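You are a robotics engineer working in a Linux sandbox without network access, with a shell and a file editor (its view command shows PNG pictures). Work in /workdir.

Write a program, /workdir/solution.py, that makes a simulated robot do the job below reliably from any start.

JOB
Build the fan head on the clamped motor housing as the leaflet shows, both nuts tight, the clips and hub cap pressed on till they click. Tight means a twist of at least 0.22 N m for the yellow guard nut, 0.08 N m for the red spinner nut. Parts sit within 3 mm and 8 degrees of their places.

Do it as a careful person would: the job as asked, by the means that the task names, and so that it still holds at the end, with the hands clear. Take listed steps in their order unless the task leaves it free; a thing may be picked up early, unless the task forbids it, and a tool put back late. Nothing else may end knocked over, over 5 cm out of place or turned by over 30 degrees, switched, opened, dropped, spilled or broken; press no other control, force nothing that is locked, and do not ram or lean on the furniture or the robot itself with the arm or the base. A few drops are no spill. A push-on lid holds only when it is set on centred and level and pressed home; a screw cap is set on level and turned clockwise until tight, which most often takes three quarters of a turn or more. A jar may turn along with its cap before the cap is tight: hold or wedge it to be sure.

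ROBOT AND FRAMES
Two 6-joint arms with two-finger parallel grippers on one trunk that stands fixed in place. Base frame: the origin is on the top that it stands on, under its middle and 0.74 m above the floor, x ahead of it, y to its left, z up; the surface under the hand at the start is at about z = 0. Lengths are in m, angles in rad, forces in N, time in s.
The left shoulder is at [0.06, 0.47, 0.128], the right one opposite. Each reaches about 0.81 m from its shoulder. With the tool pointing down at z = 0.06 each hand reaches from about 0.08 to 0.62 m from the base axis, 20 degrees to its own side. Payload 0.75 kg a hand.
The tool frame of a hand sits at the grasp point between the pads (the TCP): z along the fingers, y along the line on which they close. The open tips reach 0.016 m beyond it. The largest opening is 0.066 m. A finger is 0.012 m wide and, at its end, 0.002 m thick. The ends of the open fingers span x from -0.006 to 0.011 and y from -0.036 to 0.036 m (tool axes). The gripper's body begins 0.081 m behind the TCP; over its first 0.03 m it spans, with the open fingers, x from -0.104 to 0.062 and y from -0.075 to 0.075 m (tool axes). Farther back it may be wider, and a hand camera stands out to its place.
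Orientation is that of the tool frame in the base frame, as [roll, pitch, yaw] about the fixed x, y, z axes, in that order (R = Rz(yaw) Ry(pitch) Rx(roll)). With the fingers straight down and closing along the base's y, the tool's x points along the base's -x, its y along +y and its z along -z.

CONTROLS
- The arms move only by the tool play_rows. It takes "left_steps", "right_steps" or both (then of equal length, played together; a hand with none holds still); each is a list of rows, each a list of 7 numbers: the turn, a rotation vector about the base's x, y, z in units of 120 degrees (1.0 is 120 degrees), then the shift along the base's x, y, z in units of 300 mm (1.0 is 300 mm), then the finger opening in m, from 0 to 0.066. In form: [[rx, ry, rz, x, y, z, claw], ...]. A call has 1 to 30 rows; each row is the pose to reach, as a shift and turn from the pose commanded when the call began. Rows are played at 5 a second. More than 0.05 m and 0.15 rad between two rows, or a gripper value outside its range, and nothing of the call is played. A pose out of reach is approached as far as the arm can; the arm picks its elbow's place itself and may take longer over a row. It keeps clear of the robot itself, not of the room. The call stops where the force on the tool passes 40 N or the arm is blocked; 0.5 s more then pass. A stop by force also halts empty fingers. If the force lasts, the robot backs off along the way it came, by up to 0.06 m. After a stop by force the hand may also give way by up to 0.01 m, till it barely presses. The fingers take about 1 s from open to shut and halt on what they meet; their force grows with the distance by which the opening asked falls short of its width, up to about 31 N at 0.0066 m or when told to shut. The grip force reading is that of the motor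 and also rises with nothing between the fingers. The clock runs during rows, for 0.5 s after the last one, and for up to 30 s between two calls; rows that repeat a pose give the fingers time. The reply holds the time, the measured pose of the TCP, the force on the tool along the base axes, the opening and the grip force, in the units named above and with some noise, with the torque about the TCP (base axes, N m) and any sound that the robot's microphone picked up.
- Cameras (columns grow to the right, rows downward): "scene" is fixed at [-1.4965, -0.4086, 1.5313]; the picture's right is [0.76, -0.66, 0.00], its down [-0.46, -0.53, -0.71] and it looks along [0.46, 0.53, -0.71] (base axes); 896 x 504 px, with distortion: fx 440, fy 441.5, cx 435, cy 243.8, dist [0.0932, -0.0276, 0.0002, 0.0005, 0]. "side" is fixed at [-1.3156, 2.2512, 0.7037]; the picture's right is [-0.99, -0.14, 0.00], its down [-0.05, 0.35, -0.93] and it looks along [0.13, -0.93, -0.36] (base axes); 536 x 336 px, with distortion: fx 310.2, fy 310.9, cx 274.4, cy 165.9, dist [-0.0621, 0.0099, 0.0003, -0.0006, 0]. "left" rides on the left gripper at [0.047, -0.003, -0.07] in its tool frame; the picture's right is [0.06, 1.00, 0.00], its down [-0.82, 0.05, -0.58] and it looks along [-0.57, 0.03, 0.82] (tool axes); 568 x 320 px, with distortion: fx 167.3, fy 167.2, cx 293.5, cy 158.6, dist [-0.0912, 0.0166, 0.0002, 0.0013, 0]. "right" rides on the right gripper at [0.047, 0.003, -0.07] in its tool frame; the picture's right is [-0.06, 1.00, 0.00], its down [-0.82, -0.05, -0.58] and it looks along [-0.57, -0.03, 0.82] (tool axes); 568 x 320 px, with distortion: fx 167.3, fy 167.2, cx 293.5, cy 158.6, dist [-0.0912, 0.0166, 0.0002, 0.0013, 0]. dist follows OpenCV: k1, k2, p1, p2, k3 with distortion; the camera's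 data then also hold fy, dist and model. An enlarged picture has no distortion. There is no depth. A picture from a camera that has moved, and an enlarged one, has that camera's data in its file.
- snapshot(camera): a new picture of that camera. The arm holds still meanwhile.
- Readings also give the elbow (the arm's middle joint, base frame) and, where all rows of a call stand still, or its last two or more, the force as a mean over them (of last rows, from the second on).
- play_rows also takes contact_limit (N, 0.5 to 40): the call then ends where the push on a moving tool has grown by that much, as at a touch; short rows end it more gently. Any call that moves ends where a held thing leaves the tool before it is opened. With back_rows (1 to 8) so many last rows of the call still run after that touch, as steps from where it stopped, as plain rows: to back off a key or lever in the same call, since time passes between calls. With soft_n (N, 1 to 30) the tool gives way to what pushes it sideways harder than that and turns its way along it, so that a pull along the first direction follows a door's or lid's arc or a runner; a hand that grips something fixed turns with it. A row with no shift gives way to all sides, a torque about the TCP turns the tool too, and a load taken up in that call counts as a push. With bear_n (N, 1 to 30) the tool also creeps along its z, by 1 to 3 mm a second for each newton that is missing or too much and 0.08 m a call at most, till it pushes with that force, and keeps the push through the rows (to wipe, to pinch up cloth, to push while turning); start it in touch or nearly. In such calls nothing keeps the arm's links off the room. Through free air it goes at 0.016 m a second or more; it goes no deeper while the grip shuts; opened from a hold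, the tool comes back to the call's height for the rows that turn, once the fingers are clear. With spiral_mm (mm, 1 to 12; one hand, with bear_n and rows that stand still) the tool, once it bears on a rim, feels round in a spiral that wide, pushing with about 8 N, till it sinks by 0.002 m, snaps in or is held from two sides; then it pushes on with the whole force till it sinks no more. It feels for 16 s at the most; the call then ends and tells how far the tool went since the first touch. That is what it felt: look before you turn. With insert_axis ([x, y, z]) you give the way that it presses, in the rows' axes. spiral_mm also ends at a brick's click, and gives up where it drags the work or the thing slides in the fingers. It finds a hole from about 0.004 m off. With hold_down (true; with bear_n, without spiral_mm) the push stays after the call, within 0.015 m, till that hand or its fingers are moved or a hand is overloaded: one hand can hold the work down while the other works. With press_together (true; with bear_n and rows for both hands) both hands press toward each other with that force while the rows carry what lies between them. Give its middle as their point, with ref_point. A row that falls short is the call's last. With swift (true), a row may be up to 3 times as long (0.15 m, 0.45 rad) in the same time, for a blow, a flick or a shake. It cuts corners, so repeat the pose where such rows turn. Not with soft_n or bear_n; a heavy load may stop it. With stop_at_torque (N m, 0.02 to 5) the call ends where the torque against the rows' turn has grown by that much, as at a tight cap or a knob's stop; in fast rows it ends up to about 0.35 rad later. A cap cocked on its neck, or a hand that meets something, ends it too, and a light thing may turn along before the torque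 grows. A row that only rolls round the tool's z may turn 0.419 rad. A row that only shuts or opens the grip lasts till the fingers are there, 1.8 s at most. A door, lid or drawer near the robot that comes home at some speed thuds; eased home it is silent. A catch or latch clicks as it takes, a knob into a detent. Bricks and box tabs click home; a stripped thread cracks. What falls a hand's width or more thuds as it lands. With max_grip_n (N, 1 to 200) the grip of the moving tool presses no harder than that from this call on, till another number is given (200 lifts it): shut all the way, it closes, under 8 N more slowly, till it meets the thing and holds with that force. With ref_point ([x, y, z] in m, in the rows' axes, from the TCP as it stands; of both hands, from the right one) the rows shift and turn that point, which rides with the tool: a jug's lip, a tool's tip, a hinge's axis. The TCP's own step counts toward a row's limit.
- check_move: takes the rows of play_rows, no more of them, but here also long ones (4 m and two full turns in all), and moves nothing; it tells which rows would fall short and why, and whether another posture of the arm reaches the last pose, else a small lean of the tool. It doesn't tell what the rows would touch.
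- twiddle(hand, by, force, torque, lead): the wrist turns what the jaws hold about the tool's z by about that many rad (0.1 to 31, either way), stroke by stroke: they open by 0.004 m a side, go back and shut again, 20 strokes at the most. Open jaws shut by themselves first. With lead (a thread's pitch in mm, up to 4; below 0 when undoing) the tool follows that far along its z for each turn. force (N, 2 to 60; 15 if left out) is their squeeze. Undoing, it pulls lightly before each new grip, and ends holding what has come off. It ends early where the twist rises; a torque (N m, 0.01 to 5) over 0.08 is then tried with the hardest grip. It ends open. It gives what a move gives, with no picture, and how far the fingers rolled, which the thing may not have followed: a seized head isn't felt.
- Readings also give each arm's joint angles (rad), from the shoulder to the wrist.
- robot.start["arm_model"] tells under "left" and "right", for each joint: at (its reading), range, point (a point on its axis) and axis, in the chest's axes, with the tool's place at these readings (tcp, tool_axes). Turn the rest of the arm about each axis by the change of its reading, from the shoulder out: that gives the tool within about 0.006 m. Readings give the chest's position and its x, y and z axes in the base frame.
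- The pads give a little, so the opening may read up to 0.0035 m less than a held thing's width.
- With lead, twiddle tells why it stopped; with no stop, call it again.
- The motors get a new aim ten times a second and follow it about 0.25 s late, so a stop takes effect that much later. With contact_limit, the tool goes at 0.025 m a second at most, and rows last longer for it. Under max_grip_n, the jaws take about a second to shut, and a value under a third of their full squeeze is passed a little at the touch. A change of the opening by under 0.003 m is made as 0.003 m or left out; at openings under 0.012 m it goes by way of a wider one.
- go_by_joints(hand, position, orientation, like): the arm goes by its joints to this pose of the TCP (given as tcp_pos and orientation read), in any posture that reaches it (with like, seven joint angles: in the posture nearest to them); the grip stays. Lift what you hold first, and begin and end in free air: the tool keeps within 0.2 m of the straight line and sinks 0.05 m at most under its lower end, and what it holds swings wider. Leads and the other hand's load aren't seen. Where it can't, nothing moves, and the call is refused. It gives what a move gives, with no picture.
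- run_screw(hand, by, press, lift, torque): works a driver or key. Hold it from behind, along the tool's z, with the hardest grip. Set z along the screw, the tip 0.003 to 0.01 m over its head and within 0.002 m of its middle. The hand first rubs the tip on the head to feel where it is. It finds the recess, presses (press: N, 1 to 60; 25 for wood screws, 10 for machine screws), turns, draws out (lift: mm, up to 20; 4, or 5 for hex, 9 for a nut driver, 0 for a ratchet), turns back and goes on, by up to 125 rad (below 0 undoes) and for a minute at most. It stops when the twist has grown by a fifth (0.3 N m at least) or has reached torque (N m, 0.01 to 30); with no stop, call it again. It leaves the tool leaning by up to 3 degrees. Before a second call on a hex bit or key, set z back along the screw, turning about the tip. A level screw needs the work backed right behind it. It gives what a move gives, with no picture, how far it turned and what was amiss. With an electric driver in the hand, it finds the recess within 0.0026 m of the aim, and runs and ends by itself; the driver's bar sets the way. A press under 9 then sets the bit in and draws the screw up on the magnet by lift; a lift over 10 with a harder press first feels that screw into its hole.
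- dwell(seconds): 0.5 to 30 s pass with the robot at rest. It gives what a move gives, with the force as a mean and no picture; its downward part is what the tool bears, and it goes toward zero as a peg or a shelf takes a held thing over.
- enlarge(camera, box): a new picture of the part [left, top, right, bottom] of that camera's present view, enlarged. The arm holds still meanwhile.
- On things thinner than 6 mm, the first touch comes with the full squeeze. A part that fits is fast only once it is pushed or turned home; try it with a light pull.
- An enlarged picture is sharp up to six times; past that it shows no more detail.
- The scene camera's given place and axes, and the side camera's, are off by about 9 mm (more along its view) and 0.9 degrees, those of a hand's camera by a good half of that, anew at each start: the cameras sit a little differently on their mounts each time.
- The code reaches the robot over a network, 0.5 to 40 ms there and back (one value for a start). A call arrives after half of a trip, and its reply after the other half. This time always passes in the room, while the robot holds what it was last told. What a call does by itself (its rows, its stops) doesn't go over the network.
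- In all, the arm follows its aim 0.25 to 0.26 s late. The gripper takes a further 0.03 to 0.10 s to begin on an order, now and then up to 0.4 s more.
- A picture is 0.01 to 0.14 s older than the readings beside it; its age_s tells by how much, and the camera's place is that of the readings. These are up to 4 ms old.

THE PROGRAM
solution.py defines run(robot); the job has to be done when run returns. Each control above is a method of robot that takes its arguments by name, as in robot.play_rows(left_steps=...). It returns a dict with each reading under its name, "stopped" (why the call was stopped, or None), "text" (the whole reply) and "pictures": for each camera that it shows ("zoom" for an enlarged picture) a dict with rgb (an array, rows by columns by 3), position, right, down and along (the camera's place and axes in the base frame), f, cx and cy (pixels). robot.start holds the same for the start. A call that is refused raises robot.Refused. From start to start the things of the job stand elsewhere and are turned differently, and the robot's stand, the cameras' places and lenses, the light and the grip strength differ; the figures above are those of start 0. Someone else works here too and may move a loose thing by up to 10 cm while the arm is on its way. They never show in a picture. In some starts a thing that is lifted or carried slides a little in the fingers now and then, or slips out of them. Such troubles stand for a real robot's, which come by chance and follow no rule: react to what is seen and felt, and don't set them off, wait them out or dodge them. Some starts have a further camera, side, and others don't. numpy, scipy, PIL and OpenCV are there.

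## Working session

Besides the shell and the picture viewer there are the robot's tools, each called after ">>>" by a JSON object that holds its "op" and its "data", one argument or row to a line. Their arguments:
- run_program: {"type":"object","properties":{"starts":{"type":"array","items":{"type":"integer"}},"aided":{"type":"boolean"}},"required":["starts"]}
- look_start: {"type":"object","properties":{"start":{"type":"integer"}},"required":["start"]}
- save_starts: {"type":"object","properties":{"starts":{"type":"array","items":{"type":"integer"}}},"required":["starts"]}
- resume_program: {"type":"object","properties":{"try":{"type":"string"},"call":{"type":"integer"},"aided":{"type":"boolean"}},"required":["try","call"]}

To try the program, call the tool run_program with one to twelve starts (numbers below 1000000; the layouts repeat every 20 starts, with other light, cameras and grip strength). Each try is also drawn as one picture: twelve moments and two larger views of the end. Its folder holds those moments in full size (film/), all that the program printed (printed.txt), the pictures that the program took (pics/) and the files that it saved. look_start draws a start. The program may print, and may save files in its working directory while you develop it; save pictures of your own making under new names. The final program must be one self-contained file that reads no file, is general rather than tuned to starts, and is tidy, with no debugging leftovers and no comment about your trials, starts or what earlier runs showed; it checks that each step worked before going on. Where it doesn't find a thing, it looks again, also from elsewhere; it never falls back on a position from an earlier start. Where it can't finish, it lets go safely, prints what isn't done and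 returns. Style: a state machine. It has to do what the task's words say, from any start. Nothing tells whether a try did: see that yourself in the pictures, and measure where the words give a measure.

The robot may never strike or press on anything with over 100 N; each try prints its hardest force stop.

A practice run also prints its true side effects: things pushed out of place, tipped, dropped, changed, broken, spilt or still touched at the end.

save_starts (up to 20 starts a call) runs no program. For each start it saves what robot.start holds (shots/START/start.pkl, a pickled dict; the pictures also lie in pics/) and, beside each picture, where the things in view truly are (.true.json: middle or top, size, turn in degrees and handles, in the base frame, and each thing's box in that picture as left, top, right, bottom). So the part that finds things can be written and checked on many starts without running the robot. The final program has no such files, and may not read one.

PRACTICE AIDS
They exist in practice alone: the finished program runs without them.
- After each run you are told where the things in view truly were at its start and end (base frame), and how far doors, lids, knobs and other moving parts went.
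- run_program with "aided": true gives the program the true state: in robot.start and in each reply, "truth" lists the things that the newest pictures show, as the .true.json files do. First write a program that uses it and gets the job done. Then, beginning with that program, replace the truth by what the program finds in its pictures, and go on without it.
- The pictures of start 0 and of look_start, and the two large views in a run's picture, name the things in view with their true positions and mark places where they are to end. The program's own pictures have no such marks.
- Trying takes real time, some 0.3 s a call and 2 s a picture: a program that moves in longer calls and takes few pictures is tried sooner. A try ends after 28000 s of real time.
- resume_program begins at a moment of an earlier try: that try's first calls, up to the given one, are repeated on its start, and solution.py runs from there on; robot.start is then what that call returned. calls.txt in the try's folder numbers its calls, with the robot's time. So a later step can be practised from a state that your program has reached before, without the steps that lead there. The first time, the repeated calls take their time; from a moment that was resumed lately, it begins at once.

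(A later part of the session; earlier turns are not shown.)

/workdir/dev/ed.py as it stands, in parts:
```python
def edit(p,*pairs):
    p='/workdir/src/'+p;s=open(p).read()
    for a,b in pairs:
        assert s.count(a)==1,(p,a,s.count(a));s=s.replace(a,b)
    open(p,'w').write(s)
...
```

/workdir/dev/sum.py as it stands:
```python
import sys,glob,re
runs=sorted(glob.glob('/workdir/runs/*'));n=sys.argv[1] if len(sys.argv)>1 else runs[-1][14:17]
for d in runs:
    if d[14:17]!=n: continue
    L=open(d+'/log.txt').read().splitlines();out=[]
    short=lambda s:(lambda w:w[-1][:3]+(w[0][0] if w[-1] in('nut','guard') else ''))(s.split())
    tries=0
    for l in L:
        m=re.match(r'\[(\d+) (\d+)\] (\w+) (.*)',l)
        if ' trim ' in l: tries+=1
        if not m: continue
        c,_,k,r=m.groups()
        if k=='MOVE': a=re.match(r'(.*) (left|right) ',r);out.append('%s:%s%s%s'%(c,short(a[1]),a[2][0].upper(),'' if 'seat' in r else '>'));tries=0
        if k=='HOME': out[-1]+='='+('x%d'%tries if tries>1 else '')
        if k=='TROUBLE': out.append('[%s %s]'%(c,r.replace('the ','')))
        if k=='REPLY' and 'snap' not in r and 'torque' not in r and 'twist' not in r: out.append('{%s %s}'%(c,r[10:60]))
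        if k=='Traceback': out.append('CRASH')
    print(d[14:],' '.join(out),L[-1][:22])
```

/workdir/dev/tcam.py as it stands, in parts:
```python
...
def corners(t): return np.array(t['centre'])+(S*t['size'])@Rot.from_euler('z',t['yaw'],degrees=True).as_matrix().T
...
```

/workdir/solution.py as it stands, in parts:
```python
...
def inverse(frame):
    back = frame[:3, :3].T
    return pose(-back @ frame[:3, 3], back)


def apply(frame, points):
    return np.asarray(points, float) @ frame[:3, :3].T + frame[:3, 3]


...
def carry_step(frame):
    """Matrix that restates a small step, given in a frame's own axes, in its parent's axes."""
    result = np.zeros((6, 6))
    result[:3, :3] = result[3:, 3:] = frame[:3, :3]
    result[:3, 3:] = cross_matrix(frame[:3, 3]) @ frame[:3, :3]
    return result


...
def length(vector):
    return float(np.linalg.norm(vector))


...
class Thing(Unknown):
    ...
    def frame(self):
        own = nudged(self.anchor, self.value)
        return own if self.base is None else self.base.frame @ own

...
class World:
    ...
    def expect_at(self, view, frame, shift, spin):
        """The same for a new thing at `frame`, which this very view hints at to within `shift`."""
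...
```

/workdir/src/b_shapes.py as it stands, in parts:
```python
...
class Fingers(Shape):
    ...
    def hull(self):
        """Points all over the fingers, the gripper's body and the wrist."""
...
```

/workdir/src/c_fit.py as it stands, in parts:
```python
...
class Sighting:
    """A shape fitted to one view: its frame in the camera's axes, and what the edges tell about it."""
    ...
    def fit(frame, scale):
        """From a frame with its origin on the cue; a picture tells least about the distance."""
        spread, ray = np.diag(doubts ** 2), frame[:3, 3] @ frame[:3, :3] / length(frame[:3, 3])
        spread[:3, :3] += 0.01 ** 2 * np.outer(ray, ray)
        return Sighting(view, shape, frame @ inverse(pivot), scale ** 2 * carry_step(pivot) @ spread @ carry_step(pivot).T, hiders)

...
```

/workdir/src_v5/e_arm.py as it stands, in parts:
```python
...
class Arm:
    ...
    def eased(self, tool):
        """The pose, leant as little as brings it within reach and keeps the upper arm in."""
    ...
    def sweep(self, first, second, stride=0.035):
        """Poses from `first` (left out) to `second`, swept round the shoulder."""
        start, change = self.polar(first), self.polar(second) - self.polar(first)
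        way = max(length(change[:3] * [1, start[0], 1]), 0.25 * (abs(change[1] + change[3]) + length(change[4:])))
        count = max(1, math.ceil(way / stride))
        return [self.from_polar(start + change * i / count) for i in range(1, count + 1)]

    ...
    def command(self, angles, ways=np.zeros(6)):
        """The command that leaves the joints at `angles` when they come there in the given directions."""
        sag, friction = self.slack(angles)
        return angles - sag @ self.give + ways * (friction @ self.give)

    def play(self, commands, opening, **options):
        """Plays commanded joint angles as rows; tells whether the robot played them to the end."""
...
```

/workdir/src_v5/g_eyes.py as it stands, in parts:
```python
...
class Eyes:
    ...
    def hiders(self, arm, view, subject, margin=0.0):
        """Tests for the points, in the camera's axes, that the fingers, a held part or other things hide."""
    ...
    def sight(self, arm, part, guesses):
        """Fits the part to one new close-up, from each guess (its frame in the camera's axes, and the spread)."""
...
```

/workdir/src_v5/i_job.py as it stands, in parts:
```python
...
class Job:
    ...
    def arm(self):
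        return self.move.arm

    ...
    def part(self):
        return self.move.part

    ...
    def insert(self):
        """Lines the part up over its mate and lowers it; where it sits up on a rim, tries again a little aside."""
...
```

```bash
cd /workdir; wc -l src/*.py; cat src/i_job.py
```

```text
   193 src/a_base.py
   505 src/b_shapes.py
   213 src/c_fit.py
   142 src/d_world.py
   289 src/e_arm.py
   185 src/f_bench.py
   246 src/g_eyes.py
   224 src/h_plan.py
   324 src/i_job.py
  2321 total

# ---------------------------------------------------------------- the job

class Job:
    """The state machine: each state is a method that does one step, checks it and returns the next state."""
    ATTEMPTS = 8        # troubles and detours allowed for one part
    STROKE = 2.6        # the wrist rolls from minus this to plus this

    def __init__(self, robot):
        self.leaflet, self.housing = Part(Leaflet()), Part(Housing())
        motor, self.rear = Part(Motor(), 1, self.housing), Part(RearGuard(), 2, self.housing)
        rotor, self.front = Part(Rotor(), 4, motor), Part(FrontGuard(), 6, self.rear)
        self.pins = [Part(Pin(), 2, self.rear, (quarter + 0.5) * math.pi / 2) for quarter in range(4)]
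        self.parts = [motor, self.rear, Part(GuardNut(), 3, self.housing), rotor, Part(SpinnerNut(), 5, rotor), self.front,
                      *(Part(Clip(), 7, pin) for pin in self.pins), Part(HubCap(), 8, self.front)]
        self.landmarks = [self.housing, self.rear, rotor, self.front]
        self.robot, self.bench = robot, Bench(robot, [self.leaflet, self.housing, *self.parts])
        self.eyes, self.planner = Eyes(self.bench), Planner(self.bench)
        self.move, self.turned = None, np.eye(4)
        self.surveyed, self.attempts = False, 0

    def run(self):
        state = self.survey
        while state:
            try:
                state = state()
            except (Trouble, self.robot.Refused, np.linalg.LinAlgError) as trouble:
                print(f'{state.__name__}: {trouble}')
                self.attempts += 3 if state in (self.survey, self.choose) else 1
                state = self.recover if self.attempts < 2 * self.ATTEMPTS else self.finish

    # ------------------------------------------------------------ what the states share

    @property
    def arm(self):
        return self.move.arm

    @property
    def part(self):
        return self.move.part

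    @property
    def target(self):
        return (self.part.seat if self.move.station.seat else self.move.station.frame) @ self.turned

    @property
    def height(self):
        """How far the held part is above its target."""
        return (self.arm.tool @ self.arm.held.in_tool)[2, 3] - self.target[2, 3]

    def aim(self, height):
        """The pose of the tool that holds the part at this height above its target."""
        return raised(self.target, height) @ inverse(self.arm.held.in_tool)

    def check_hold(self, *changes):
        if not self.arm.held.fills(self.arm.width):
            raise Trouble(f'the {self.part.shape.name} is not in the fingers')
        self.eyes.regard(self.arm, *(changes or (Eyes.STAYED, Eyes.SLID)))

    def take_bearings(self):
        """Measures the newest large thing of the fan, or the pin that a clip is to go on, from where the hand is."""
        base = self.part.base
        return self.eyes.look(self.arm, base if base in self.pins else [part for part in self.landmarks if part.mounted][-1])

    def find_pin(self):
        """Measures the pin afresh, as the guards can turn a little, with the held clip out of the line of sight."""
        arm, pin = self.arm, self.part.base
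        self.bench.mate(pin, self.rear.seat @ pin.place, rise=0.0006, tilt=0.005)
        pin.mounted = True
        for ahead in (0.018, 0.03):
            arm.glide(arm.eased(pose(-heading(yaw_of(arm.tool)) * ahead) @ self.aim(0.02 + ahead)))
            if self.take_bearings():
                return arm.glide(arm.eased(self.aim(0.03)))
        raise Trouble('the pin for the clip is not to be seen')

    def blame(self, trouble):
        """Notes how the tool stood, so that the next plan takes another way."""
        self.part.mishaps.append(self.arm.tool)
        return Trouble(trouble)

    # ------------------------------------------------------------ finding and choosing

    def survey(self):
        """Finds the large things and calibrates both arms on them."""
        for arm in self.bench.arms:
            self.eyes.look_at_fingers(arm)
        self.eyes.search([self.leaflet, self.housing, self.front, self.rear])
        for arm in sorted(self.bench.arms, key=lambda arm: abs(arm.tool[1, 3])):
            if not self.eyes.calibrate(arm, self.housing, [self.front, self.rear]):
                raise Trouble(f'the {arm.side} camera did not see the housing and a guard well')
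        self.surveyed, self.attempts = True, 0
        return self.choose

    def choose(self):
        left = [part for part in self.parts if not part.mounted]
        if not left or self.attempts >= self.ATTEMPTS:
            return self.finish
        self.eyes.search(sorted(left, key=lambda part: -part.shape.size))
        due = self.planner.allot([part for part in left if part.step == left[0].step])
        small = [part for part in left if part not in (self.rear, self.front)]
        move = (due is self.rear and self.planner.clear_up(small)) or self.planner.plan(due)
        if move.part is None:
            self.bench.forget(due)
            raise Trouble(f'no hand can take the {due.shape.name} to its seat')
        self.move, self.turned = move, np.eye(4)
        return self.measure if due is self.front and move.station.seat and not due.fallen else self.approach

    def measure(self):
        """Finds anew how the rear guard is turned on its key, as its pins are to meet the eyes of the front guard."""
        self.bench.make_way(self.arm)
        self.bench.mate(self.rear, self.housing.thing.frame @ self.rear.thing.anchor, rise=0.0006, tilt=0.005)
        if sum(self.eyes.circle(self.arm, self.rear, 0.11, (-1.0, 0.0, 1.0))) < 2:
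            raise Trouble('the pins of the rear guard are not to be seen')
        return self.approach

    # ------------------------------------------------------------ picking up

    def approach(self):
        """Comes down to just above the part, and makes sure on the way that it is still there."""
        arm, part, shape = self.arm, self.part, self.part.shape
        proud = shape.top - shape.hold.floor
        self.bench.make_way(arm)
        self.bench.travel(arm, self.move.short_of_grip(self.move.depth or 0.035 + max(proud, 0.4 * shape.size)), shape.hold.opening)
        if self.eyes.find(arm, part):
            arm.glide(self.move.short_of_grip(min(proud, 0.012) + (0.012 if self.move.depth else 0.006)))
            if self.eyes.find(arm, part):
                return self.grasp if self.move.source else self.tamp
        self.bench.forget(part)
        raise Trouble(f'the {shape.name} is not where it was')

    def grasp(self):
        arm, part = self.arm, self.part
        if not arm.settle(part.thing.frame @ self.move.grip, (0, 0, Fingers.tip), 0.0015):
            self.bench.forget(part)
            raise self.blame(f'the fingers did not get down to the {part.shape.name}')
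        arm.set_fingers(0.0)
        lodged = part.lodged
        arm.held, arm.heard, part.fastened = Held(part, arm), '', False
        self.bench.forget(part)
        self.check_hold(Eyes.GRIPPED, Eyes.KNOCKED)
        if lodged and self.move.station.seat and (part.shape.fit.thread or part.shape.fit.snaps):
            return self.fasten
        return self.lift

    def lift(self):
        """Lifts the part, sideways out from under the fan if need be."""
        arm, hold = self.arm, self.part.shape.hold
        hull, obstacles = self.bench.hull(arm), self.move.source.obstacles
        if self.move.depth:
            arm.glide(arm.eased(withdrawn(arm.tool, self.move.depth)))
        away = (arm.tool[:3, 3] - self.housing.thing.position) * [1, 1, 0]
        outs = [pose(away / length(away) * shift) @ raised(arm.tool, 0.012) for shift in (0, 0.02, 0.04, 0.06)]
        out = max(outs, key=lambda tool: min(0.01, headroom(apply(tool, hull), obstacles)))
        if out is not outs[0] and arm.tool[2, 3] < self.rear.seat[2, 3]:
            arm.glide(outs[0])
            arm.glide(out)
        arm.glide(arm.eased(raised(arm.tool, 0.02 + 0.45 * hold.out)))
        self.check_hold()
        return self.carry

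    # ------------------------------------------------------------ putting in place

    def carry(self):
        arm, station = self.arm, self.move.station
        effort, self.turned = station.best_turn(arm)
        if effort == math.inf:
            self.turned = np.eye(4)
            raise Trouble(f'the {self.part.shape.name} cannot be put in place as it is held')
        self.bench.travel(arm, arm.eased(self.aim(station.rise + 0.012)))
        self.check_hold()
        return self.insert if station.seat else self.set_down

    def set_down(self):
        self.attempts += 1
        self.arm.glide(self.aim(0.005))
        self.arm.feel_down(self.aim(-0.001))
        return self.release

    def insert(self):
        """Lines the part up over its mate and lowers it; where it sits up on a rim, tries again a little aside."""
        arm, fit = self.arm, self.part.shape.fit
        changes = [Eyes.STAYED, Eyes.SLID]
        for tries, aside in enumerate([np.zeros(3)] * 2 + [heading(angle) * 0.0012 for angle in (0, 3.14, 1.57, 4.71)]):
            if self.part.base in self.pins:
                self.find_pin()
            arm.glide(self.aim(fit.mouth + 0.005))
            self.check_hold(*changes)
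            self.take_bearings()
            hover = pose(aside) @ self.aim(max(self.height, fit.mouth + 0.003))
            if length(step_between(hover, arm.tool) * [1, 1, 1, 0.1, 0.1, 0.1]) > 0.0025:
                arm.glide(raised(hover, 0.002), 0.003)
            arm.trim(hover, arm.held.in_tool[:3, 3], 0.0005)
            arm.feel_down(pose(aside) @ self.aim(fit.rest), fit.mouth - fit.rest - 0.003)
            if self.height < fit.rest + (0.003 + 0.0005 * tries if fit.snaps else 0.002):
                return self.fasten
            changes = [Eyes.STAYED, Eyes.SLID, Eyes.KNOCKED]
        raise self.blame(f'the {self.part.shape.name} does not go on')

    def fasten(self):
        fit = self.part.shape.fit
        self.part.fastened = not (fit.thread or fit.snaps)
        return self.screw if fit.thread else self.press if fit.snaps else self.release

    def press(self):
        """Presses the part home as it is held, as long as it does not slide in the fingers."""
        self.part.fastened = self.arm.press((8, 12, 15, 18, 20, 22, 24), self.aim(-0.002)[2, 3])
        return self.release

    def tamp(self):
        """Presses the part home with the shut finger tips, which bear more than a grip does; more briskly each time."""
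        arm, part = self.arm, self.part
        goal = part.thing.frame @ self.move.grip
        arm.heard = ''
        arm.set_fingers(0.0)
        arm.glide(raised(goal, 0.005))
        arm.trim(goal, apply(inverse(self.move.grip), UP * part.shape.top), 0.0005)
        arm.feel_down(raised(goal, -0.002))
        part.fastened |= arm.press(range(12, 37, 4 * min(1 + len(part.mishaps), 3)), goal[2, 3] - 0.008)
        part.mishaps.append(goal)
        self.bench.mate(part, part.seat)
        arm.glide(arm.eased(raised(arm.tool, 0.016)))
        arm.set_fingers(part.shape.hold.opening)
        return self.verify

    def screw(self):
        """Runs the nut down stroke by stroke, with a new grip for each, and tightens it."""
        arm, shape = self.arm, self.part.shape
        thread, height = shape.fit.thread, min(self.height, shape.fit.rest)
        grip_height = -(inverse(arm.held.in_tool)[2, 3])
        sense = -np.sign(arm.chain.forward(arm.angles)[1][5, 5])
        for _ in range(math.ceil(shape.fit.mouth / thread.pitch * math.pi / self.STROKE) + 2):
            start, level = arm.angles[5], arm.tool[2, 3]
            ran_free = arm.roll(sense * self.STROKE, thread.pitch * abs(sense * self.STROKE - start) / (2 * math.pi), stop_at_torque=thread.snug)
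            height = max(0.0, height - thread.pitch * abs(arm.angles[5] - start) / (2 * math.pi))
            if ran_free:
                arm.feel_down(raised(arm.tool, level - arm.tool[2, 3]))     # a nut that has not caught rises with the hand
            else:
                self.part.fastened = self.tighten(sense)
                arm.push(0)
                if self.part.fastened:
                    break
            arm.set_fingers(shape.hold.opening)
            arm.track([np.r_[arm.angles[:5], angle] for angle in np.linspace(arm.angles[5], -sense * self.STROKE, 40)[1:]])
            goal = tool_pose(self.target[:3, 3] + UP * (height - grip_height), yaw_of(arm.tool) + math.pi)
            arm.settle(goal, (0, 0, Fingers.tip), 0.0008)
            arm.set_fingers(0.0)
            if not arm.held.fills(arm.width):
                raise Trouble(f'the {shape.name} is not in the fingers')
        return self.release

    def tighten(self, sense):
        """Winds the wrist on in small steps; tells whether the twist rose as high as it has to."""
        arm, thread = self.arm, self.part.shape.fit.thread
        twists = [0.0]
        while len(twists) < 16 and np.mean(twists[-2:]) < thread.aim and abs(arm.angles[5]) < self.STROKE + 0.15:
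            twists.append(arm.wind(sense * 0.02))
        return max(np.convolve(twists, [0.5, 0.5])) > thread.enough

    def release(self):
        arm, part, shape = self.arm, self.part, self.part.shape
        frame = arm.tool @ arm.held.in_tool
        arm.set_fingers(min(shape.hold.width + 0.008, arm.OPEN))
        arm.held, part.fallen = None, False
        if self.move.station.seat:
            height = 0.0 if part.fastened else np.clip(frame[2, 3] - self.target[2, 3], 0.002, shape.fit.mouth)
            self.bench.mate(part, level_pose(*self.target[:3, 3] + UP * height, yaw_of(self.target if shape.keyed else frame)))
        else:
            self.bench.put(part, level_pose(*frame[:2, 3], 0.0, yaw_of(frame)), shift=0.002, spin=0.06)
        arm.glide(arm.eased(raised(arm.tool, max(shape.top - shape.hold.floor, 0.3 * shape.size) + 0.012)))
        if self.move.station.lying:
            part.lose(frame[:3, 3])
            return self.choose
        return self.verify

    def verify(self):
        """Looks whether the part has stayed where it was left, and whether that is its place."""
        arm, part = self.arm, self.part
        if not self.eyes.inspect(arm, part):
            part.lose(part.thing.position)
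            raise Trouble(f'the {part.shape.name} is not where it was left')
        if self.move.station.seat:
            if not part.fastened or not part.sits(0.002) or length(part.thing.frame[:2, 2]) > 0.07:
                raise Trouble(f'the {part.shape.name} is not home')
            part.mounted, self.attempts = True, 0
        return self.choose

    # ------------------------------------------------------------ when something is amiss, and at the end

    def recover(self):
        """Sets down what is still held, to grip it anew, or else takes the open hand up and away."""
        if not self.surveyed:
            self.eyes.start_afresh()
            return self.survey
        if self.move is None:
            return self.choose
        arm = self.arm
        arm.push(0)
        if arm.held and arm.held.fills(arm.width):
            self.move.station = self.planner.stowage(arm)
            return self.carry
        if arm.held:
            self.part.lose((arm.tool @ arm.held.in_tool)[:3, 3])
            arm.held = None
        arm.set_fingers(max(arm.opening, self.part.shape.hold.opening))
        arm.glide(arm.eased(withdrawn(arm.tool, self.move.depth) if self.move.depth else raised(arm.tool, 0.04)))
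        self.move = None
        return self.choose

    def finish(self):
        for arm in self.bench.arms:
            try:
                if arm.held:
                    arm.feel_down(raised(arm.tool, -(arm.tool @ arm.held.in_tool)[2, 3]), 0.36)
                    arm.set_fingers(arm.OPEN)
                    arm.held = None
                self.bench.park(arm)
            except (Trouble, self.robot.Refused) as trouble:
                print(trouble)
        left = [part.shape.name for part in self.parts if not part.mounted]
        print('Not mounted: ' + ', '.join(left) if left else 'The fan head is built.')


def run(robot):
    Job(robot).run()
```

```bash
cd /workdir; ls runs/058_start177 | grep -E "^s[0-9]+_" | awk -F_ '{n=substr($1,2)+0; if(n>=272 && n<=445) print}' | head -40; sed -n '/^class GuardNut/,/^class /p' src/b_shapes.py
```

```text
s315_nuty.jpg
s315_nuty.pkl
s320_nuty.jpg
s320_nuty.pkl
s322_nuty.jpg
s322_nuty.pkl
s326_nuty.jpg
s326_nuty.pkl
s379_nuty.jpg
s379_nuty.pkl
s384_nuty.jpg
s384_nuty.pkl
s386_nuty.jpg
s386_nuty.pkl
s389_nuty.jpg
s389_nuty.pkl
class GuardNut(Shape):
    name = 'yellow guard nut'
    radius, bore, top, bevel, crown = 0.0263, 0.0195, 0.0121, 0.0007, 0.0255
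    size, rough = radius, 0.0003
    cue = Cue('yellow', 0.008, (0, 0.012, -0.5), (0.018, 0.027, 1), (0.033, 0.042, -0.5))
    falls = [Fall(cue, 0.0, 0.6)]
    bulk = [(0, 0, radius, 0, top)]
    hold = Hold(2 * radius, 0.0045, 0.007, spare=0.014)
    fit = Fit(0.0738, 0.0119, clear=0.0517, rest=0.008, thread=Thread(0.0025, 0.15, 0.3, 0.42))

    def draw(self, out):
        out.drum(self.radius, self.top, 'yellow', self.bevel)
        out.ring(self.bore, self.top, 'yellow', 'near', hole=True, where=lambda a: self.sees_through(out.eye, a, 1))
        out.ring(self.bore, 0.0, 'yellow', 'far', hole=True, where=lambda a: self.sees_through(out.eye, a, 0))
        out.ring(self.bore, self.top, 'bright', 'far', hole=True)

    def sees_through(self, eye, angles, level):
        points = np.c_[np.cos(angles) * self.bore, np.sin(angles) * self.bore, np.full(len(angles), level * self.top)]
        sight = eye - points
        other = points + sight * (1 - 2 * level) * self.top / sight[:, 2:]
        return np.linalg.norm(other[:, :2], axis=1) < self.bore - 0.001


class Rotor(Shape):
```

```bash
cd /workdir; ls runs/058_start177 | grep -E "^s[0-9]+_.*jpg" | awk -F_ '{n=substr($1,2)+0; if(n>=150 && n<=245) print}' | tr '\n' ' '; echo; grep -n -i "yellow" runs/058_start177/printed.txt | tail -5 | cut -c1-200; cat dev/s.sh; cat dev/grid.py | head -20
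```

```text
s150_guardg.jpg s153_nuty.jpg s155_nuty.jpg s158_nuty.jpg s160_nuty.jpg s163_nuty.jpg s169_nuty.jpg s173_nuty.jpg s175_nuty.jpg s179_nuty.jpg s181_nuty.jpg s188_hunt.jpg s208_hunt.jpg s210_hunt.jpg s212_hunt.jpg s214_hunt.jpg s216_nuty.jpg s218_nuty.jpg s221_nuty.jpg s226_nuty.jpg s228_nuty.jpg s234_nuty.jpg s237_nuty.jpg s239_nuty.jpg s242_nuty.jpg s244_nuty.jpg 
3:verify: the yellow guard nut is not home
4:verify: the yellow guard nut is not home
5:verify: the yellow guard nut is not home
6:verify: the yellow guard nut is not home
7:Not mounted: yellow guard nut, teal rotor, red spinner nut, white front guard, blue guard clip, blue guard clip, blue guard clip, blue guard clip, teal hub cap
python3 /workdir/dev/sum.py $1 | sed -E 's/[0-9]+:[a-z]{3,4}[LR][=>](x[0-9]+)? //g; s/verify blue guard clip is not home/cnh/g; s/stopped in row [0-9]+ \((left|right) hand\): the //g; s/ cpu.*//; s/_start/ /' | cut -c1-420
import sys,cv2,numpy as np
# usage: grid.py out cols scale [rot] files...
out=sys.argv[1];cols=int(sys.argv[2]);sc=float(sys.argv[3]);fs=sys.argv[4:]
rot=False
if fs[0]=='rot':rot=True;fs=fs[1:]
ims=[]
for f in fs:
    a=cv2.imread(f)
    if rot:a=cv2.rotate(a,cv2.ROTATE_180)
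    a=cv2.resize(a,None,fx=sc,fy=sc,interpolation=cv2.INTER_CUBIC if sc>1 else cv2.INTER_AREA)
    cv2.putText(a,f.split('/')[-1][:-4],(3,14),0,0.5,(0,255,255),1);ims.append(a)
h=max(a.shape[0] for a in ims);w=max(a.shape[1] for a in ims)
n=(len(ims)+cols-1)//cols
G=np.zeros((n*h,cols*w,3),np.uint8)
for i,a in enumerate(ims):G[i//cols*h:i//cols*h+a.shape[0],i%cols*w:i%cols*w+a.shape[1]]=a
cv2.imwrite(out,G)
```

```bash
cd /workdir; R=runs/058_start177; python3 dev/grid.py /tmp/g.jpg 2 1.3 $R/s173_nuty.jpg $R/s175_nuty.jpg $R/s216_nuty.jpg $R/s218_nuty.jpg $R/s237_nuty.jpg $R/s315_nuty.jpg
```

```text
(no output)
```

View /tmp/g.jpg

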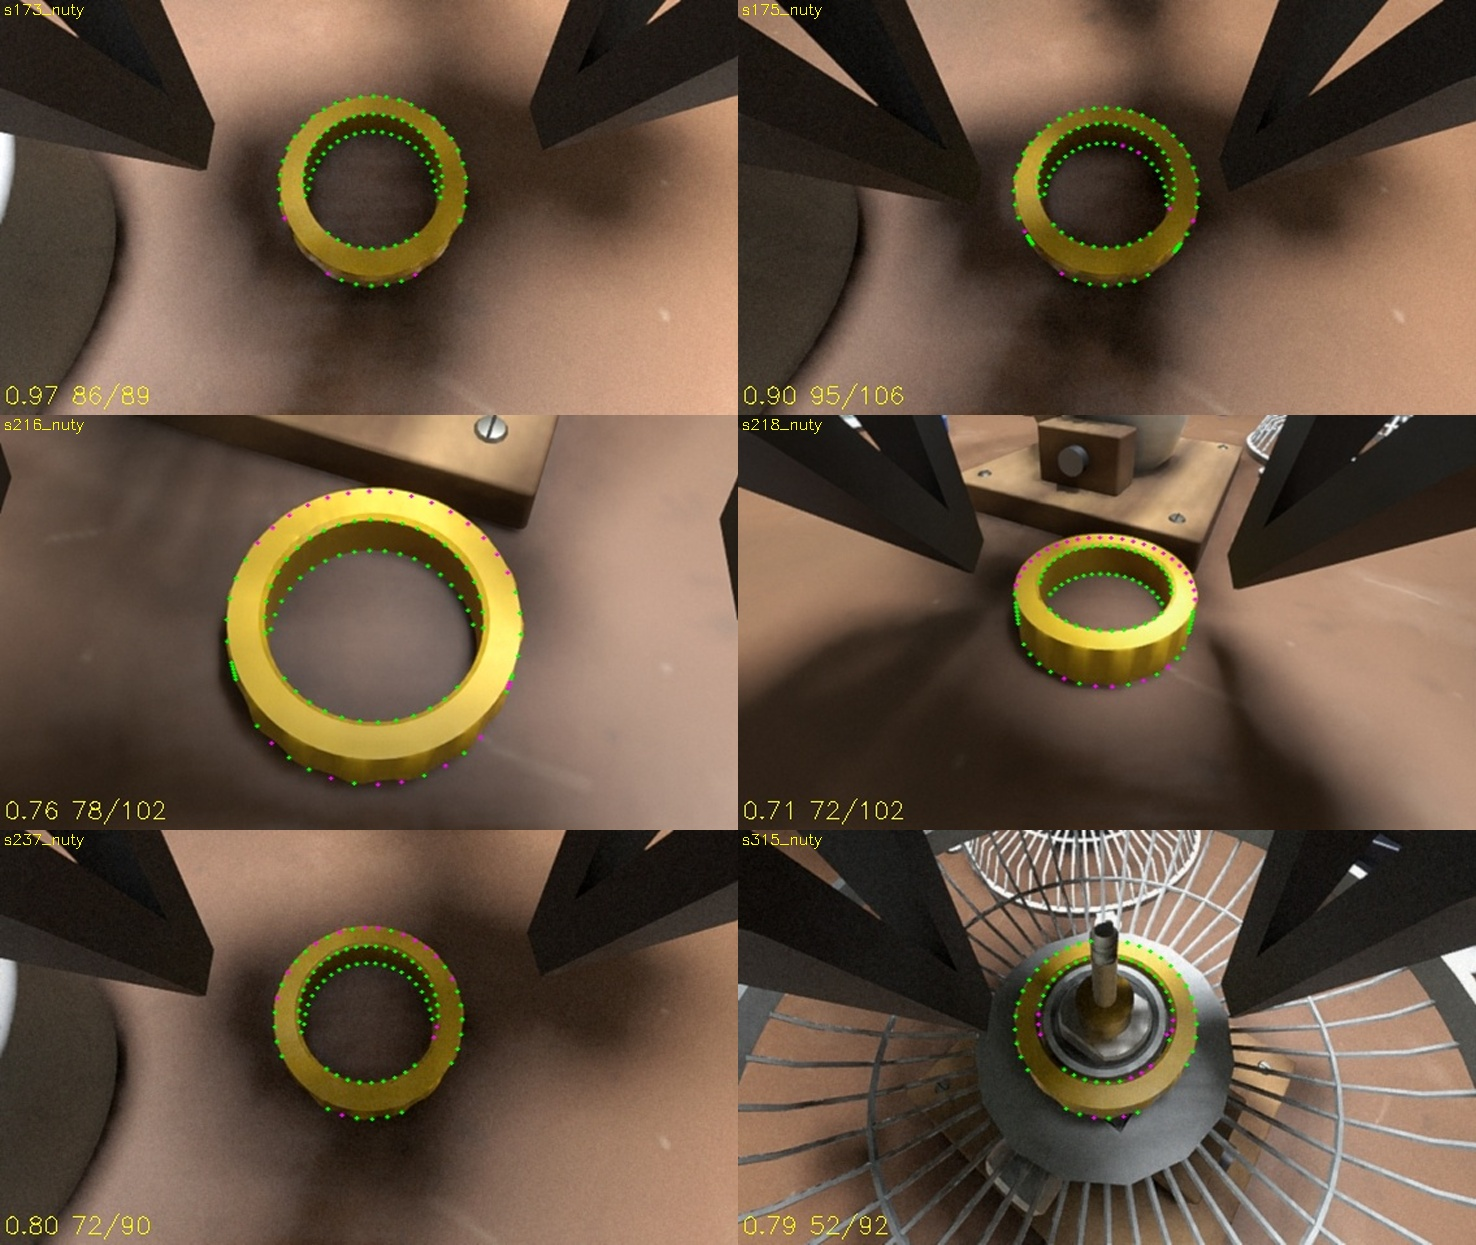

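```bash
cd /workdir; grep -n '.\{131,\}' src/*.py | cut -c1-260; echo; cat src/*.py | grep -n -i -E "start [0-9]|trial|debug|TODO|earlier run|pickle|open\(|imwrite|truth" | head
```

```text
src/b_shapes.py:119:        return self.least - 0.3 < math.acos(np.clip(frame[2, 2], -1, 1)) < self.most + 0.3 and apply(frame, self.pivot)[2] > -0.005
src/b_shapes.py:183:    solids = ([(0, 0, 0.034, 0.045, 0.071), (0, 0, 0.032, 0.015, 0.045), (0, 0, 0.0185, 0.073, 0.086), (0.040, 0, 0.018, 0.030, 0.058)]
src/b_shapes.py:458:    bulk = [(0, 0, 0.016, 0, top), (0, 0, 0.036, 0, 0.1), (0, 0, 0.053, 0, 0.045), (0.06, 0.47, 0.07, 0, 0.15), (0.06, -0.47, 0.07, 0, 0.15)]
src/c_fit.py:173:        return Sighting(view, shape, frame @ inverse(pivot), scale ** 2 * carry_step(pivot) @ spread @ carry_step(pivot).T, hiders)
src/e_arm.py:75:        """How far the wrist is from the shoulder, how far the upper arm swings out behind it, and the forearm in the tool's axes."""
src/e_arm.py:88:        if not 0.19 < reach < self.REACH or behind > self.BEHIND + 0.02 or not self.BEND[0] < math.acos(forearm[2]) < self.BEND[1]:
src/e_arm.py:94:        return (max(0, reach - 0.56) / 0.03) ** 2 + (max(0, 0.3 - reach) / 0.1) ** 2 + (max(0, behind) / 0.03) ** 2 + 0.08 * roll ** 2
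src/e_arm.py:120:            yield [self.eased(tool) for tool in [first] + [tool for leg in zip(corners, corners[1:]) for tool in self.sweep(*leg)]]
src/e_arm.py:245:        """Bears down harder and harder till something clicks, or the tool skids or is down at `floor`; tells whether it clicked."""
src/e_arm.py:259:        return self.play([self.command(self.angles + change * i / count, ways) for i in range(1, count + 1)], self.opening, **options)
src/f_bench.py:107:        self.put(part, nudged(thing.anchor, thing.value), base=thing.base, shift=0.003, spin=0.05, rise=thing.sigma[2], tilt=thing.sigma[3])
src/g_eyes.py:128:            sightings = self.sight(arm, part, [self.world.expect_at(arm.lens, frame, 0.002 + 0.06 * shape.size, 0.1) for frame in frames])
src/g_eyes.py:147:                    rated.append((score - 4 * length(place - part.last_seen[:2]) ** 2 - 0.03 * rise / part.shape.size, fall, point))
src/g_eyes.py:180:            checks = [Sighting(fit.view, shape, *self.world.expect(fit.view, part.thing), self.hiders(arm, fit.view, part)) for fit in fits[1:]]
src/g_eyes.py:242:        for part, height, swing in ((guard, 0.15, 0), (housing, 0.12, -0.9), (housing, 0.08, 0.9), (guard, 0.11, 1.2), (guard, 0.11, -1.2)):
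src/h_plan.py:51:        gap = min(clearance(points + UP * 0.002, self.obstacles), points[self.hull[:, 2] < -0.02, 2].min(), 10 * points[:, 2].min())
src/i_job.py:123:        self.bench.travel(arm, self.move.short_of_grip(self.move.depth or 0.035 + max(proud, 0.4 * shape.size)), shape.hold.opening)
src/i_job.py:233:            ran_free = arm.roll(sense * self.STROKE, thread.pitch * abs(sense * self.STROKE - start) / (2 * math.pi), stop_at_torque=thread.snug)
```

```bash
cd /workdir; cat src/a_base.py src/d_world.py
```

```text
"""Builds the fan head: motor, rear guard, guard nut, rotor, spinner nut, front guard, four clips and hub cap.

The hand cameras find each thing by its colour and measure it by fitting its outline to enlarged pictures. All these
sightings together also calibrate the arms, whose readings are off by more than the parts have play. A planner picks arm
and grip for each part, and the state machine `Job` takes it, puts it on, fastens it and checks each of these steps.
Lengths are in m, angles in rad, forces in N, twists in N m; a frame or pose is a 4 x 4 matrix.
"""
import functools
import itertools
import math
import operator

import cv2
import numpy as np

UP = np.array([0.0, 0.0, 1.0])
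JOINTS = [0, 1, 3, 4, 5, 6]
EDGE_NOISE = 0.8    # px
RATING = operator.itemgetter(0)


# ---------------------------------------------------------------- poses

def turn(vector):
    return cv2.Rodrigues(np.asarray(vector, float))[0]


def turn_vector(matrix):
    return cv2.Rodrigues(np.ascontiguousarray(matrix))[0].ravel()


def pose(position=(0, 0, 0), rotation=None):
    result = np.eye(4)
    result[:3, 3] = position
    if rotation is not None:
        result[:3, :3] = rotation
    return result


def level_pose(x, y, z, yaw=0.0):
    return pose((x, y, z), turn(UP * yaw))


def inverse(frame):
    back = frame[:3, :3].T
    return pose(-back @ frame[:3, 3], back)


def apply(frame, points):
    return np.asarray(points, float) @ frame[:3, :3].T + frame[:3, 3]


def nudged(frame, step):
    """The frame after a step (shift, turn) given in its own axes."""
    return frame @ pose(step[:3], turn(step[3:]))


def step_between(first, second):
    relative = inverse(first) @ second
    return np.r_[relative[:3, 3], turn_vector(relative[:3, :3])]


def cross_matrix(v):
    return np.array([[0, -v[2], v[1]], [v[2], 0, -v[0]], [-v[1], v[0], 0]])


def carry_step(frame):
    """Matrix that restates a small step, given in a frame's own axes, in its parent's axes."""
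    result = np.zeros((6, 6))
    result[:3, :3] = result[3:, 3:] = frame[:3, :3]
    result[:3, 3:] = cross_matrix(frame[:3, 3]) @ frame[:3, :3]
    return result


def yaw_of(frame):
    return math.atan2(frame[1, 0], frame[0, 0])


def wrap(angle, period=2 * math.pi):
    return (angle + period / 2) % period - period / 2


def heading(angle):
    return np.array([math.cos(angle), math.sin(angle), 0.0])


def length(vector):
    return float(np.linalg.norm(vector))


def box_distance(*beyond):
    """Distance from a box, given by how far points lie beyond its faces along each axis."""
    return np.sqrt(sum(np.maximum(axis, 0) ** 2 for axis in beyond)) + np.minimum(functools.reduce(np.maximum, beyond), 0)


def pointing_down(yaw):
    """Tool axes with the fingers straight down and the camera looking towards `yaw`."""
    return turn(UP * yaw) @ np.diag([-1.0, 1.0, -1.0])


def camera_pose(picture):
    axes = np.array([picture['right'], picture['down'], picture['along']]).T
    return pose(picture['position'], turn(turn_vector(axes)))


def tool_reading(reply, side):
    roll, pitch, yaw = reply[side + '_orientation']
    axes = turn([0, 0, yaw]) @ turn([0, pitch, 0]) @ turn([roll, 0, 0])
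    return pose(reply[side + '_tcp_pos'], axes)


class Chain:
    """Kinematics of one arm."""

    def __init__(self, start, side):
        model = start['arm_model'][side]
        chest = np.array(start['chest position'])
        self.at = np.array(model['at'])[JOINTS]
        self.limits = np.array(model['range'])[JOINTS]
        self.points = np.array(model['point'])[JOINTS] + chest
        axes = np.array(model['axis'])[JOINTS]
        self.axes = axes / np.linalg.norm(axes, axis=1)[:, None]
        self.tool = pose(np.array(model['tcp']) + chest, turn(turn_vector(np.array(model['tool_axes']).T)))
        self.shoulder = self.points[1]

    def forward(self, angles):
        """Tool pose, its Jacobian (base axes, about the TCP) and the joints' places."""
        rotation, shift = np.eye(3), np.zeros(3)
        axes, points = np.empty((6, 3)), np.empty((6, 3))
        for i in range(6):
            axes[i] = rotation @ self.axes[i]
            points[i] = rotation @ self.points[i] + shift
            rotation = rotation @ turn(self.axes[i] * (angles[i] - self.at[i]))
            shift = points[i] - rotation @ self.points[i]
        tool = pose(shift, rotation) @ self.tool
        arms = tool[:3, 3] - points
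        sweeps = axes[:, [1, 2, 0]] * arms[:, [2, 0, 1]] - axes[:, [2, 0, 1]] * arms[:, [1, 2, 0]]
        return tool, np.vstack([sweeps.T, axes.T]), points

    def solve(self, tool, angles):
        """Joint angles near `angles` that give the tool pose, or None."""
        angles = np.array(angles, float)
        for _ in range(40):
            now, jacobian, _ = self.forward(angles)
            miss = np.r_[tool[:3, 3] - now[:3, 3], turn_vector(tool[:3, :3] @ now[:3, :3].T)]
            if np.abs(miss).max() < 2e-5:
                return angles
            step = np.linalg.solve(jacobian.T @ jacobian + 1e-6 * np.eye(6), jacobian.T @ miss)
            angles += step * min(1.0, 0.4 / np.abs(step).max())
        return None


class View:
    """One picture of a hand camera, with the motor angles at which it was taken."""

    def __init__(self, picture, calibration=None, angles=None, opening=None):
        self.rgb = np.asarray(picture['rgb'], np.float32)
        self.height, self.width = self.rgb.shape[:2]
        self.focal = np.array([picture['f'], picture.get('fy', picture['f'])])
        self.centre = np.array([picture['cx'], picture['cy']])
        self.dist = picture.get('dist')
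        self.calibration, self.angles, self.opening = calibration, angles, opening
        self.maps = {}

    @property
    def camera(self):
        return self.calibration.tool(self.angles) @ self.calibration.mount

    def project(self, points):
        """Pixels of points given in the camera's axes."""
        flat = points[..., :2] / np.maximum(points[..., 2:], 1e-3)
        if self.dist is not None:
            k1, k2, p1, p2, _ = self.dist
            a, b = flat[..., 0], flat[..., 1]
            r2 = a * a + b * b
            gain = 1 + k1 * r2 + k2 * r2 * r2
            flat = np.stack([a * gain + 2 * p1 * a * b + p2 * (r2 + 2 * a * a),
                             b * gain + p1 * (r2 + 2 * b * b) + 2 * p2 * a * b], -1)
        return flat * self.focal + self.centre

    def inside(self, pixels, margin=0.0):
        u, v = pixels[..., 0], pixels[..., 1]
        return (u >= margin) & (v >= margin) & (u <= self.width - 1 - margin) & (v <= self.height - 1 - margin)

    def sample(self, pixels, image=None):
        pixels = np.clip(pixels, -1e4, 1e4).astype(np.float32)
        return cv2.remap(self.rgb if image is None else image, pixels[..., 0], pixels[..., 1],
                         cv2.INTER_LINEAR, borderMode=cv2.BORDER_REPLICATE)

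    def smoothed(self, kind, blur=1.0):
        if kind not in self.maps:
            self.maps[kind] = colour_map(cv2.GaussianBlur(self.rgb, (0, 0), 0.7), kind).astype(np.float32)
        return cv2.GaussianBlur(self.maps[kind], (0, 0), 0.6 * blur)

# ---------------------------------------------------------------- what is known about arms and things

class Unknown:
    """A few numbers that the pictures are to tell, with how far off they may be at first."""

    def __init__(self, sigma):
        self.sigma = np.array(sigma, float)
        self.value = np.zeros(len(sigma))
        self.index = None


class Thing(Unknown):
    """A shape that rests near the frame `anchor`, on the bench or on the thing `base`."""

    def __init__(self, shape, anchor, base=None, shift=0.02, spin=0.2, rise=0.0002, tilt=0.001):
        super().__init__([shift, shift, rise, tilt, tilt, spin if shape.period else 1e-5])
        self.shape, self.anchor, self.base = shape, anchor, base

    @property
    def frame(self):
        own = nudged(self.anchor, self.value)
        return own if self.base is None else self.base.frame @ own

    @property
    def stack(self):
        return [self] + ([] if self.base is None else self.base.stack)

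    @property
    def position(self):
        return self.frame[:3, 3]


class Calibration(Unknown):
    """How an arm truly differs from its readings: joint offsets, camera mount, and the stand of its foot."""

    def __init__(self, start, side):
        super().__init__([0.025, 0.01, 0.01, 0.07, 0.045, 0.07] + [0.003, 0.003, 0.007, 0.005, 0.005, 0.005]
                         + [0.005, 0.005, 0.004, 0.006, 0.006])
        self.chain = Chain(start, side)
        self.drawn_mount = inverse(tool_reading(start, side)) @ camera_pose(start['pictures'][side])

    @property
    def mount(self):
        return nudged(self.drawn_mount, self.value[6:12])

    @property
    def stand(self):
        return nudged(pose(self.chain.shoulder), np.r_[self.value[12:], 0]) @ pose(-self.chain.shoulder)

    def tool(self, angles):
        return self.stand @ self.chain.forward(angles + self.value[:6])[0]

    def angles_for(self, tool, near):
        angles = self.chain.solve(inverse(self.stand) @ tool, near + self.value[:6])
        return None if angles is None else angles - self.value[:6]

    def camera(self, angles):
        """The camera's pose, and how it moves in its own axes with each of the unknowns."""
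        tool, jacobian, _ = self.chain.forward(angles + self.value[:6])
        mount = self.mount
        camera = self.stand @ tool @ mount
        back = tool[:3, :3].T
        joints = carry_step(inverse(mount)) @ np.vstack([back @ jacobian[:3], back @ jacobian[3:]])
        stand = carry_step(inverse(camera) @ pose(self.chain.shoulder))[:, :5]
        return camera, np.hstack([joints, np.eye(6), stand])


class World:
    """Weighs all sightings together to place the things and to calibrate the arms."""
    VIEW_NOISE = np.diag([0.00015] * 3 + [0.0006] * 3) ** 2
    SHAPE_NOISE = np.diag([0.0001] * 3 + [0.003] * 3) ** 2

    def __init__(self):
        self.unknowns, self.records = [], []
        self.covariance = np.zeros((0, 0))

    def admit(self, unknown):
        known, more = len(self.covariance), len(unknown.sigma)
        unknown.index = np.arange(known, known + more)
        self.unknowns.append(unknown)
        self.covariance = np.pad(self.covariance, (0, more))
        self.covariance[unknown.index, unknown.index] = unknown.sigma ** 2
        return unknown

    def linearise(self, calibration, angles, thing):
        """The thing's frame in the camera's axes (the tool's, if there is no thing), its slopes and its noise."""
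        if thing is None:
            frame = inverse(calibration.mount)
            return frame, -carry_step(calibration.mount), calibration.index[6:12], self.SHAPE_NOISE * 0.25
        camera, slopes = calibration.camera(angles)
        back = inverse(thing.frame)
        carry = carry_step(back @ camera)
        slopes = np.hstack([-carry @ slopes, np.eye(6)] + [carry_step(back @ base.frame) for base in thing.stack[1:]])
        index = np.concatenate([unknown.index for unknown in (calibration, *thing.stack)])
        return inverse(back @ camera), slopes, index, carry @ self.VIEW_NOISE @ carry.T + self.SHAPE_NOISE

    def expect(self, view, thing):
        """Where the view should show the thing, and how uncertain that is."""
        frame, slopes, index, noise = self.linearise(view.calibration, view.angles, thing)
        return frame, slopes @ self.covariance[np.ix_(index, index)] @ slopes.T + noise

    def expect_at(self, view, frame, shift, spin):
        """The same for a new thing at `frame`, which this very view hints at to within `shift`."""
        camera, slopes = view.calibration.camera(view.angles)
        frame = inverse(camera) @ frame
        slopes, index = carry_step(inverse(frame)) @ slopes, view.calibration.index
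        spread = slopes @ self.covariance[np.ix_(index, index)] @ slopes.T + np.diag([1, 1, 0.001, 0.005, 0.005, spin]) ** 2
        across = np.linalg.svd(inverse(frame)[None, :3, 3])[2][1:] @ np.eye(3, 6)
        gain = spread @ across.T @ np.linalg.inv(across @ spread @ across.T + shift ** 2 * np.eye(2))
        spread = spread - gain @ across @ spread
        return frame, (spread + spread.T) / 2

    def record(self, sighting, thing):
        view = sighting.view
        noise = self.linearise(view.calibration, view.angles, thing)[3]
        soften = np.linalg.inv(np.eye(6) + sighting.information @ noise)
        self.records.append((view.calibration, view.angles, thing, sighting.frame,
                             soften @ sighting.information, soften @ sighting.pull))

    def discard(self):
        """Drops all that has been seen."""
        self.records = []
        self.solve()

    def solve(self):
        sigma = np.concatenate([unknown.sigma for unknown in self.unknowns])
        for attempt in range(6):
            hessian = np.diag(sigma ** -2.0)
            gradient = -np.concatenate([unknown.value for unknown in self.unknowns]) / sigma ** 2
            for calibration, angles, thing, seen, information, pull in self.records:
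                frame, slopes, index, _ = self.linearise(calibration, angles, thing)
                miss = step_between(frame, seen)
                weight = 1 / (1 + miss @ information @ miss / 40) if attempt else 1.0
                hessian[np.ix_(index, index)] += weight * slopes.T @ information @ slopes
                gradient[index] += weight * slopes.T @ (information @ miss + pull)
            self.covariance = np.linalg.inv(hessian * sigma * sigma[:, None]) * sigma * sigma[:, None]
            step = self.covariance @ gradient
            for unknown in self.unknowns:
                unknown.value += step[unknown.index]
            if attempt and np.abs(step).max() < 0.002:
                break
```

```bash
cd /workdir; cat src/*.py > /tmp/before.py; python3 - <<'E'
import sys; sys.path.insert(0,'/workdir/dev')
from ed import *
edit('b_shapes.py',
("        return self.least - 0.3 < math.acos(np.clip(frame[2, 2], -1, 1)) < self.most + 0.3 and apply(frame, self.pivot)[2] > -0.005",
 "        return (self.least - 0.3 < math.acos(np.clip(frame[2, 2], -1, 1)) < self.most + 0.3\n                and apply(frame, self.pivot)[2] > -0.005)"),
("(0, 0, 0.0185, 0.073, 0.086), (0.040, 0, 0.018, 0.030, 0.058)]", "(0, 0, 0.0185, 0.073, 0.086),\n               (0.040, 0, 0.018, 0.030, 0.058)]"),
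("(0, 0, 0.053, 0, 0.045), (0.06, 0.47, 0.07, 0, 0.15),", "(0, 0, 0.053, 0, 0.045),\n            (0.06, 0.47, 0.07, 0, 0.15),"))
edit('c_fit.py',
("        return Sighting(view, shape, frame @ inverse(pivot), scale ** 2 * carry_step(pivot) @ spread @ carry_step(pivot).T, hiders)",
 "        return Sighting(view, shape, frame @ inverse(pivot),\n                        scale ** 2 * carry_step(pivot) @ spread @ carry_step(pivot).T, hiders)"))
edit('e_arm.py',
('"""How far the wrist is from the shoulder, how far the upper arm swings out behind it, and the forearm in the tool\'s axes."""',
 '"""The wrist\'s distance from the shoulder, how far the upper arm swings out behind, and the forearm in tool axes."""'),
("        if not 0.19 < reach < self.REACH or behind > self.BEHIND + 0.02 or not self.BEND[0] < math.acos(forearm[2]) < self.BEND[1]:",
 "        if (not 0.19 < reach < self.REACH or behind > self.BEHIND + 0.02\n                or not self.BEND[0] < math.acos(forearm[2]) < self.BEND[1]):"),
("        return (max(0, reach - 0.56) / 0.03) ** 2 + (max(0, 0.3 - reach) / 0.1) ** 2 + (max(0, behind) / 0.03) ** 2 + 0.08 * roll ** 2",
 "        return ((max(0, reach - 0.56) / 0.03) ** 2 + (max(0, 0.3 - reach) / 0.1) ** 2 + (max(0, behind) / 0.03) ** 2\n                + 0.08 * roll ** 2)"),
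("            yield [self.eased(tool) for tool in [first] + [tool for leg in zip(corners, corners[1:]) for tool in self.sweep(*leg)]]",
 "            yield [self.eased(tool)\n                   for tool in [first] + [tool for leg in zip(corners, corners[1:]) for tool in self.sweep(*leg)]]"),
('"""Bears down harder and harder till something clicks, or the tool skids or is down at `floor`; tells whether it clicked."""',
 '"""Bears down ever harder till something clicks, the tool skids or is down at `floor`; tells whether it clicked."""'),
("        return self.play([self.command(self.angles + change * i / count, ways) for i in range(1, count + 1)], self.opening, **options)",
 "        return self.play([self.command(self.angles + change * i / count, ways) for i in range(1, count + 1)],\n                         self.opening, **options)"))
edit('f_bench.py',
("base=thing.base, shift=0.003, spin=0.05, rise=thing.sigma[2], tilt=thing.sigma[3])", "base=thing.base, shift=0.003, spin=0.05,\n                 rise=thing.sigma[2], tilt=thing.sigma[3])"))
edit('g_eyes.py',
("            sightings = self.sight(arm, part, [self.world.expect_at(arm.lens, frame, 0.002 + 0.06 * shape.size, 0.1) for frame in frames])",
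 "            sightings = self.sight(arm, part, [self.world.expect_at(arm.lens, frame, 0.002 + 0.06 * shape.size, 0.1)\n                                               for frame in frames])"),
("                    rated.append((score - 4 * length(place - part.last_seen[:2]) ** 2 - 0.03 * rise / part.shape.size, fall, point))",
 "                    rated.append((score - 4 * length(place - part.last_seen[:2]) ** 2 - 0.03 * rise / part.shape.size,\n                                  fall, point))"),
("self.hiders(arm, fit.view, part)) for fit in fits[1:]]", "self.hiders(arm, fit.view, part))\n                      for fit in fits[1:]]"),
("(housing, 0.08, 0.9), (guard, 0.11, 1.2), (guard, 0.11, -1.2)):", "(housing, 0.08, 0.9),\n                                    (guard, 0.11, 1.2), (guard, 0.11, -1.2)):"))
edit('h_plan.py',
("points[self.hull[:, 2] < -0.02, 2].min(), 10 * points[:, 2].min())", "points[self.hull[:, 2] < -0.02, 2].min(),\n                  10 * points[:, 2].min())"))
edit('i_job.py',
("0.035 + max(proud, 0.4 * shape.size)), shape.hold.opening)", "0.035 + max(proud, 0.4 * shape.size)),\n                          shape.hold.opening)"),
("/ (2 * math.pi), stop_at_torque=thread.snug)", "/ (2 * math.pi),\n                                stop_at_torque=thread.snug)"))
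E
cat src/*.py > /tmp/after.py; python3 - <<'E'
import ast
def norm(p):
    t=ast.parse(open(p).read())
    for n in ast.walk(t):
        if isinstance(n,(ast.FunctionDef,ast.ClassDef,ast.Module)) and n.body and isinstance(n.body[0],ast.Expr) and isinstance(getattr(n.body[0],'value',None),ast.Constant): n.body[0].value.value=''
    return ast.dump(t)
print(norm('/tmp/before.py')==norm('/tmp/after.py'))
E
awk 'length>130' /tmp/after.py | wc -l; cp /tmp/after.py solution.py; rm -rf src_v6; cp -r src src_v6; wc -l solution.py; grep -n "print(" solution.py
```

```text
True
0
2337 solution.py
2039:                print(f'{state.__name__}: {trouble}')
2331:                print(trouble)
2333:        print('Not mounted: ' + ', '.join(left) if left else 'The fan head is built.')
```

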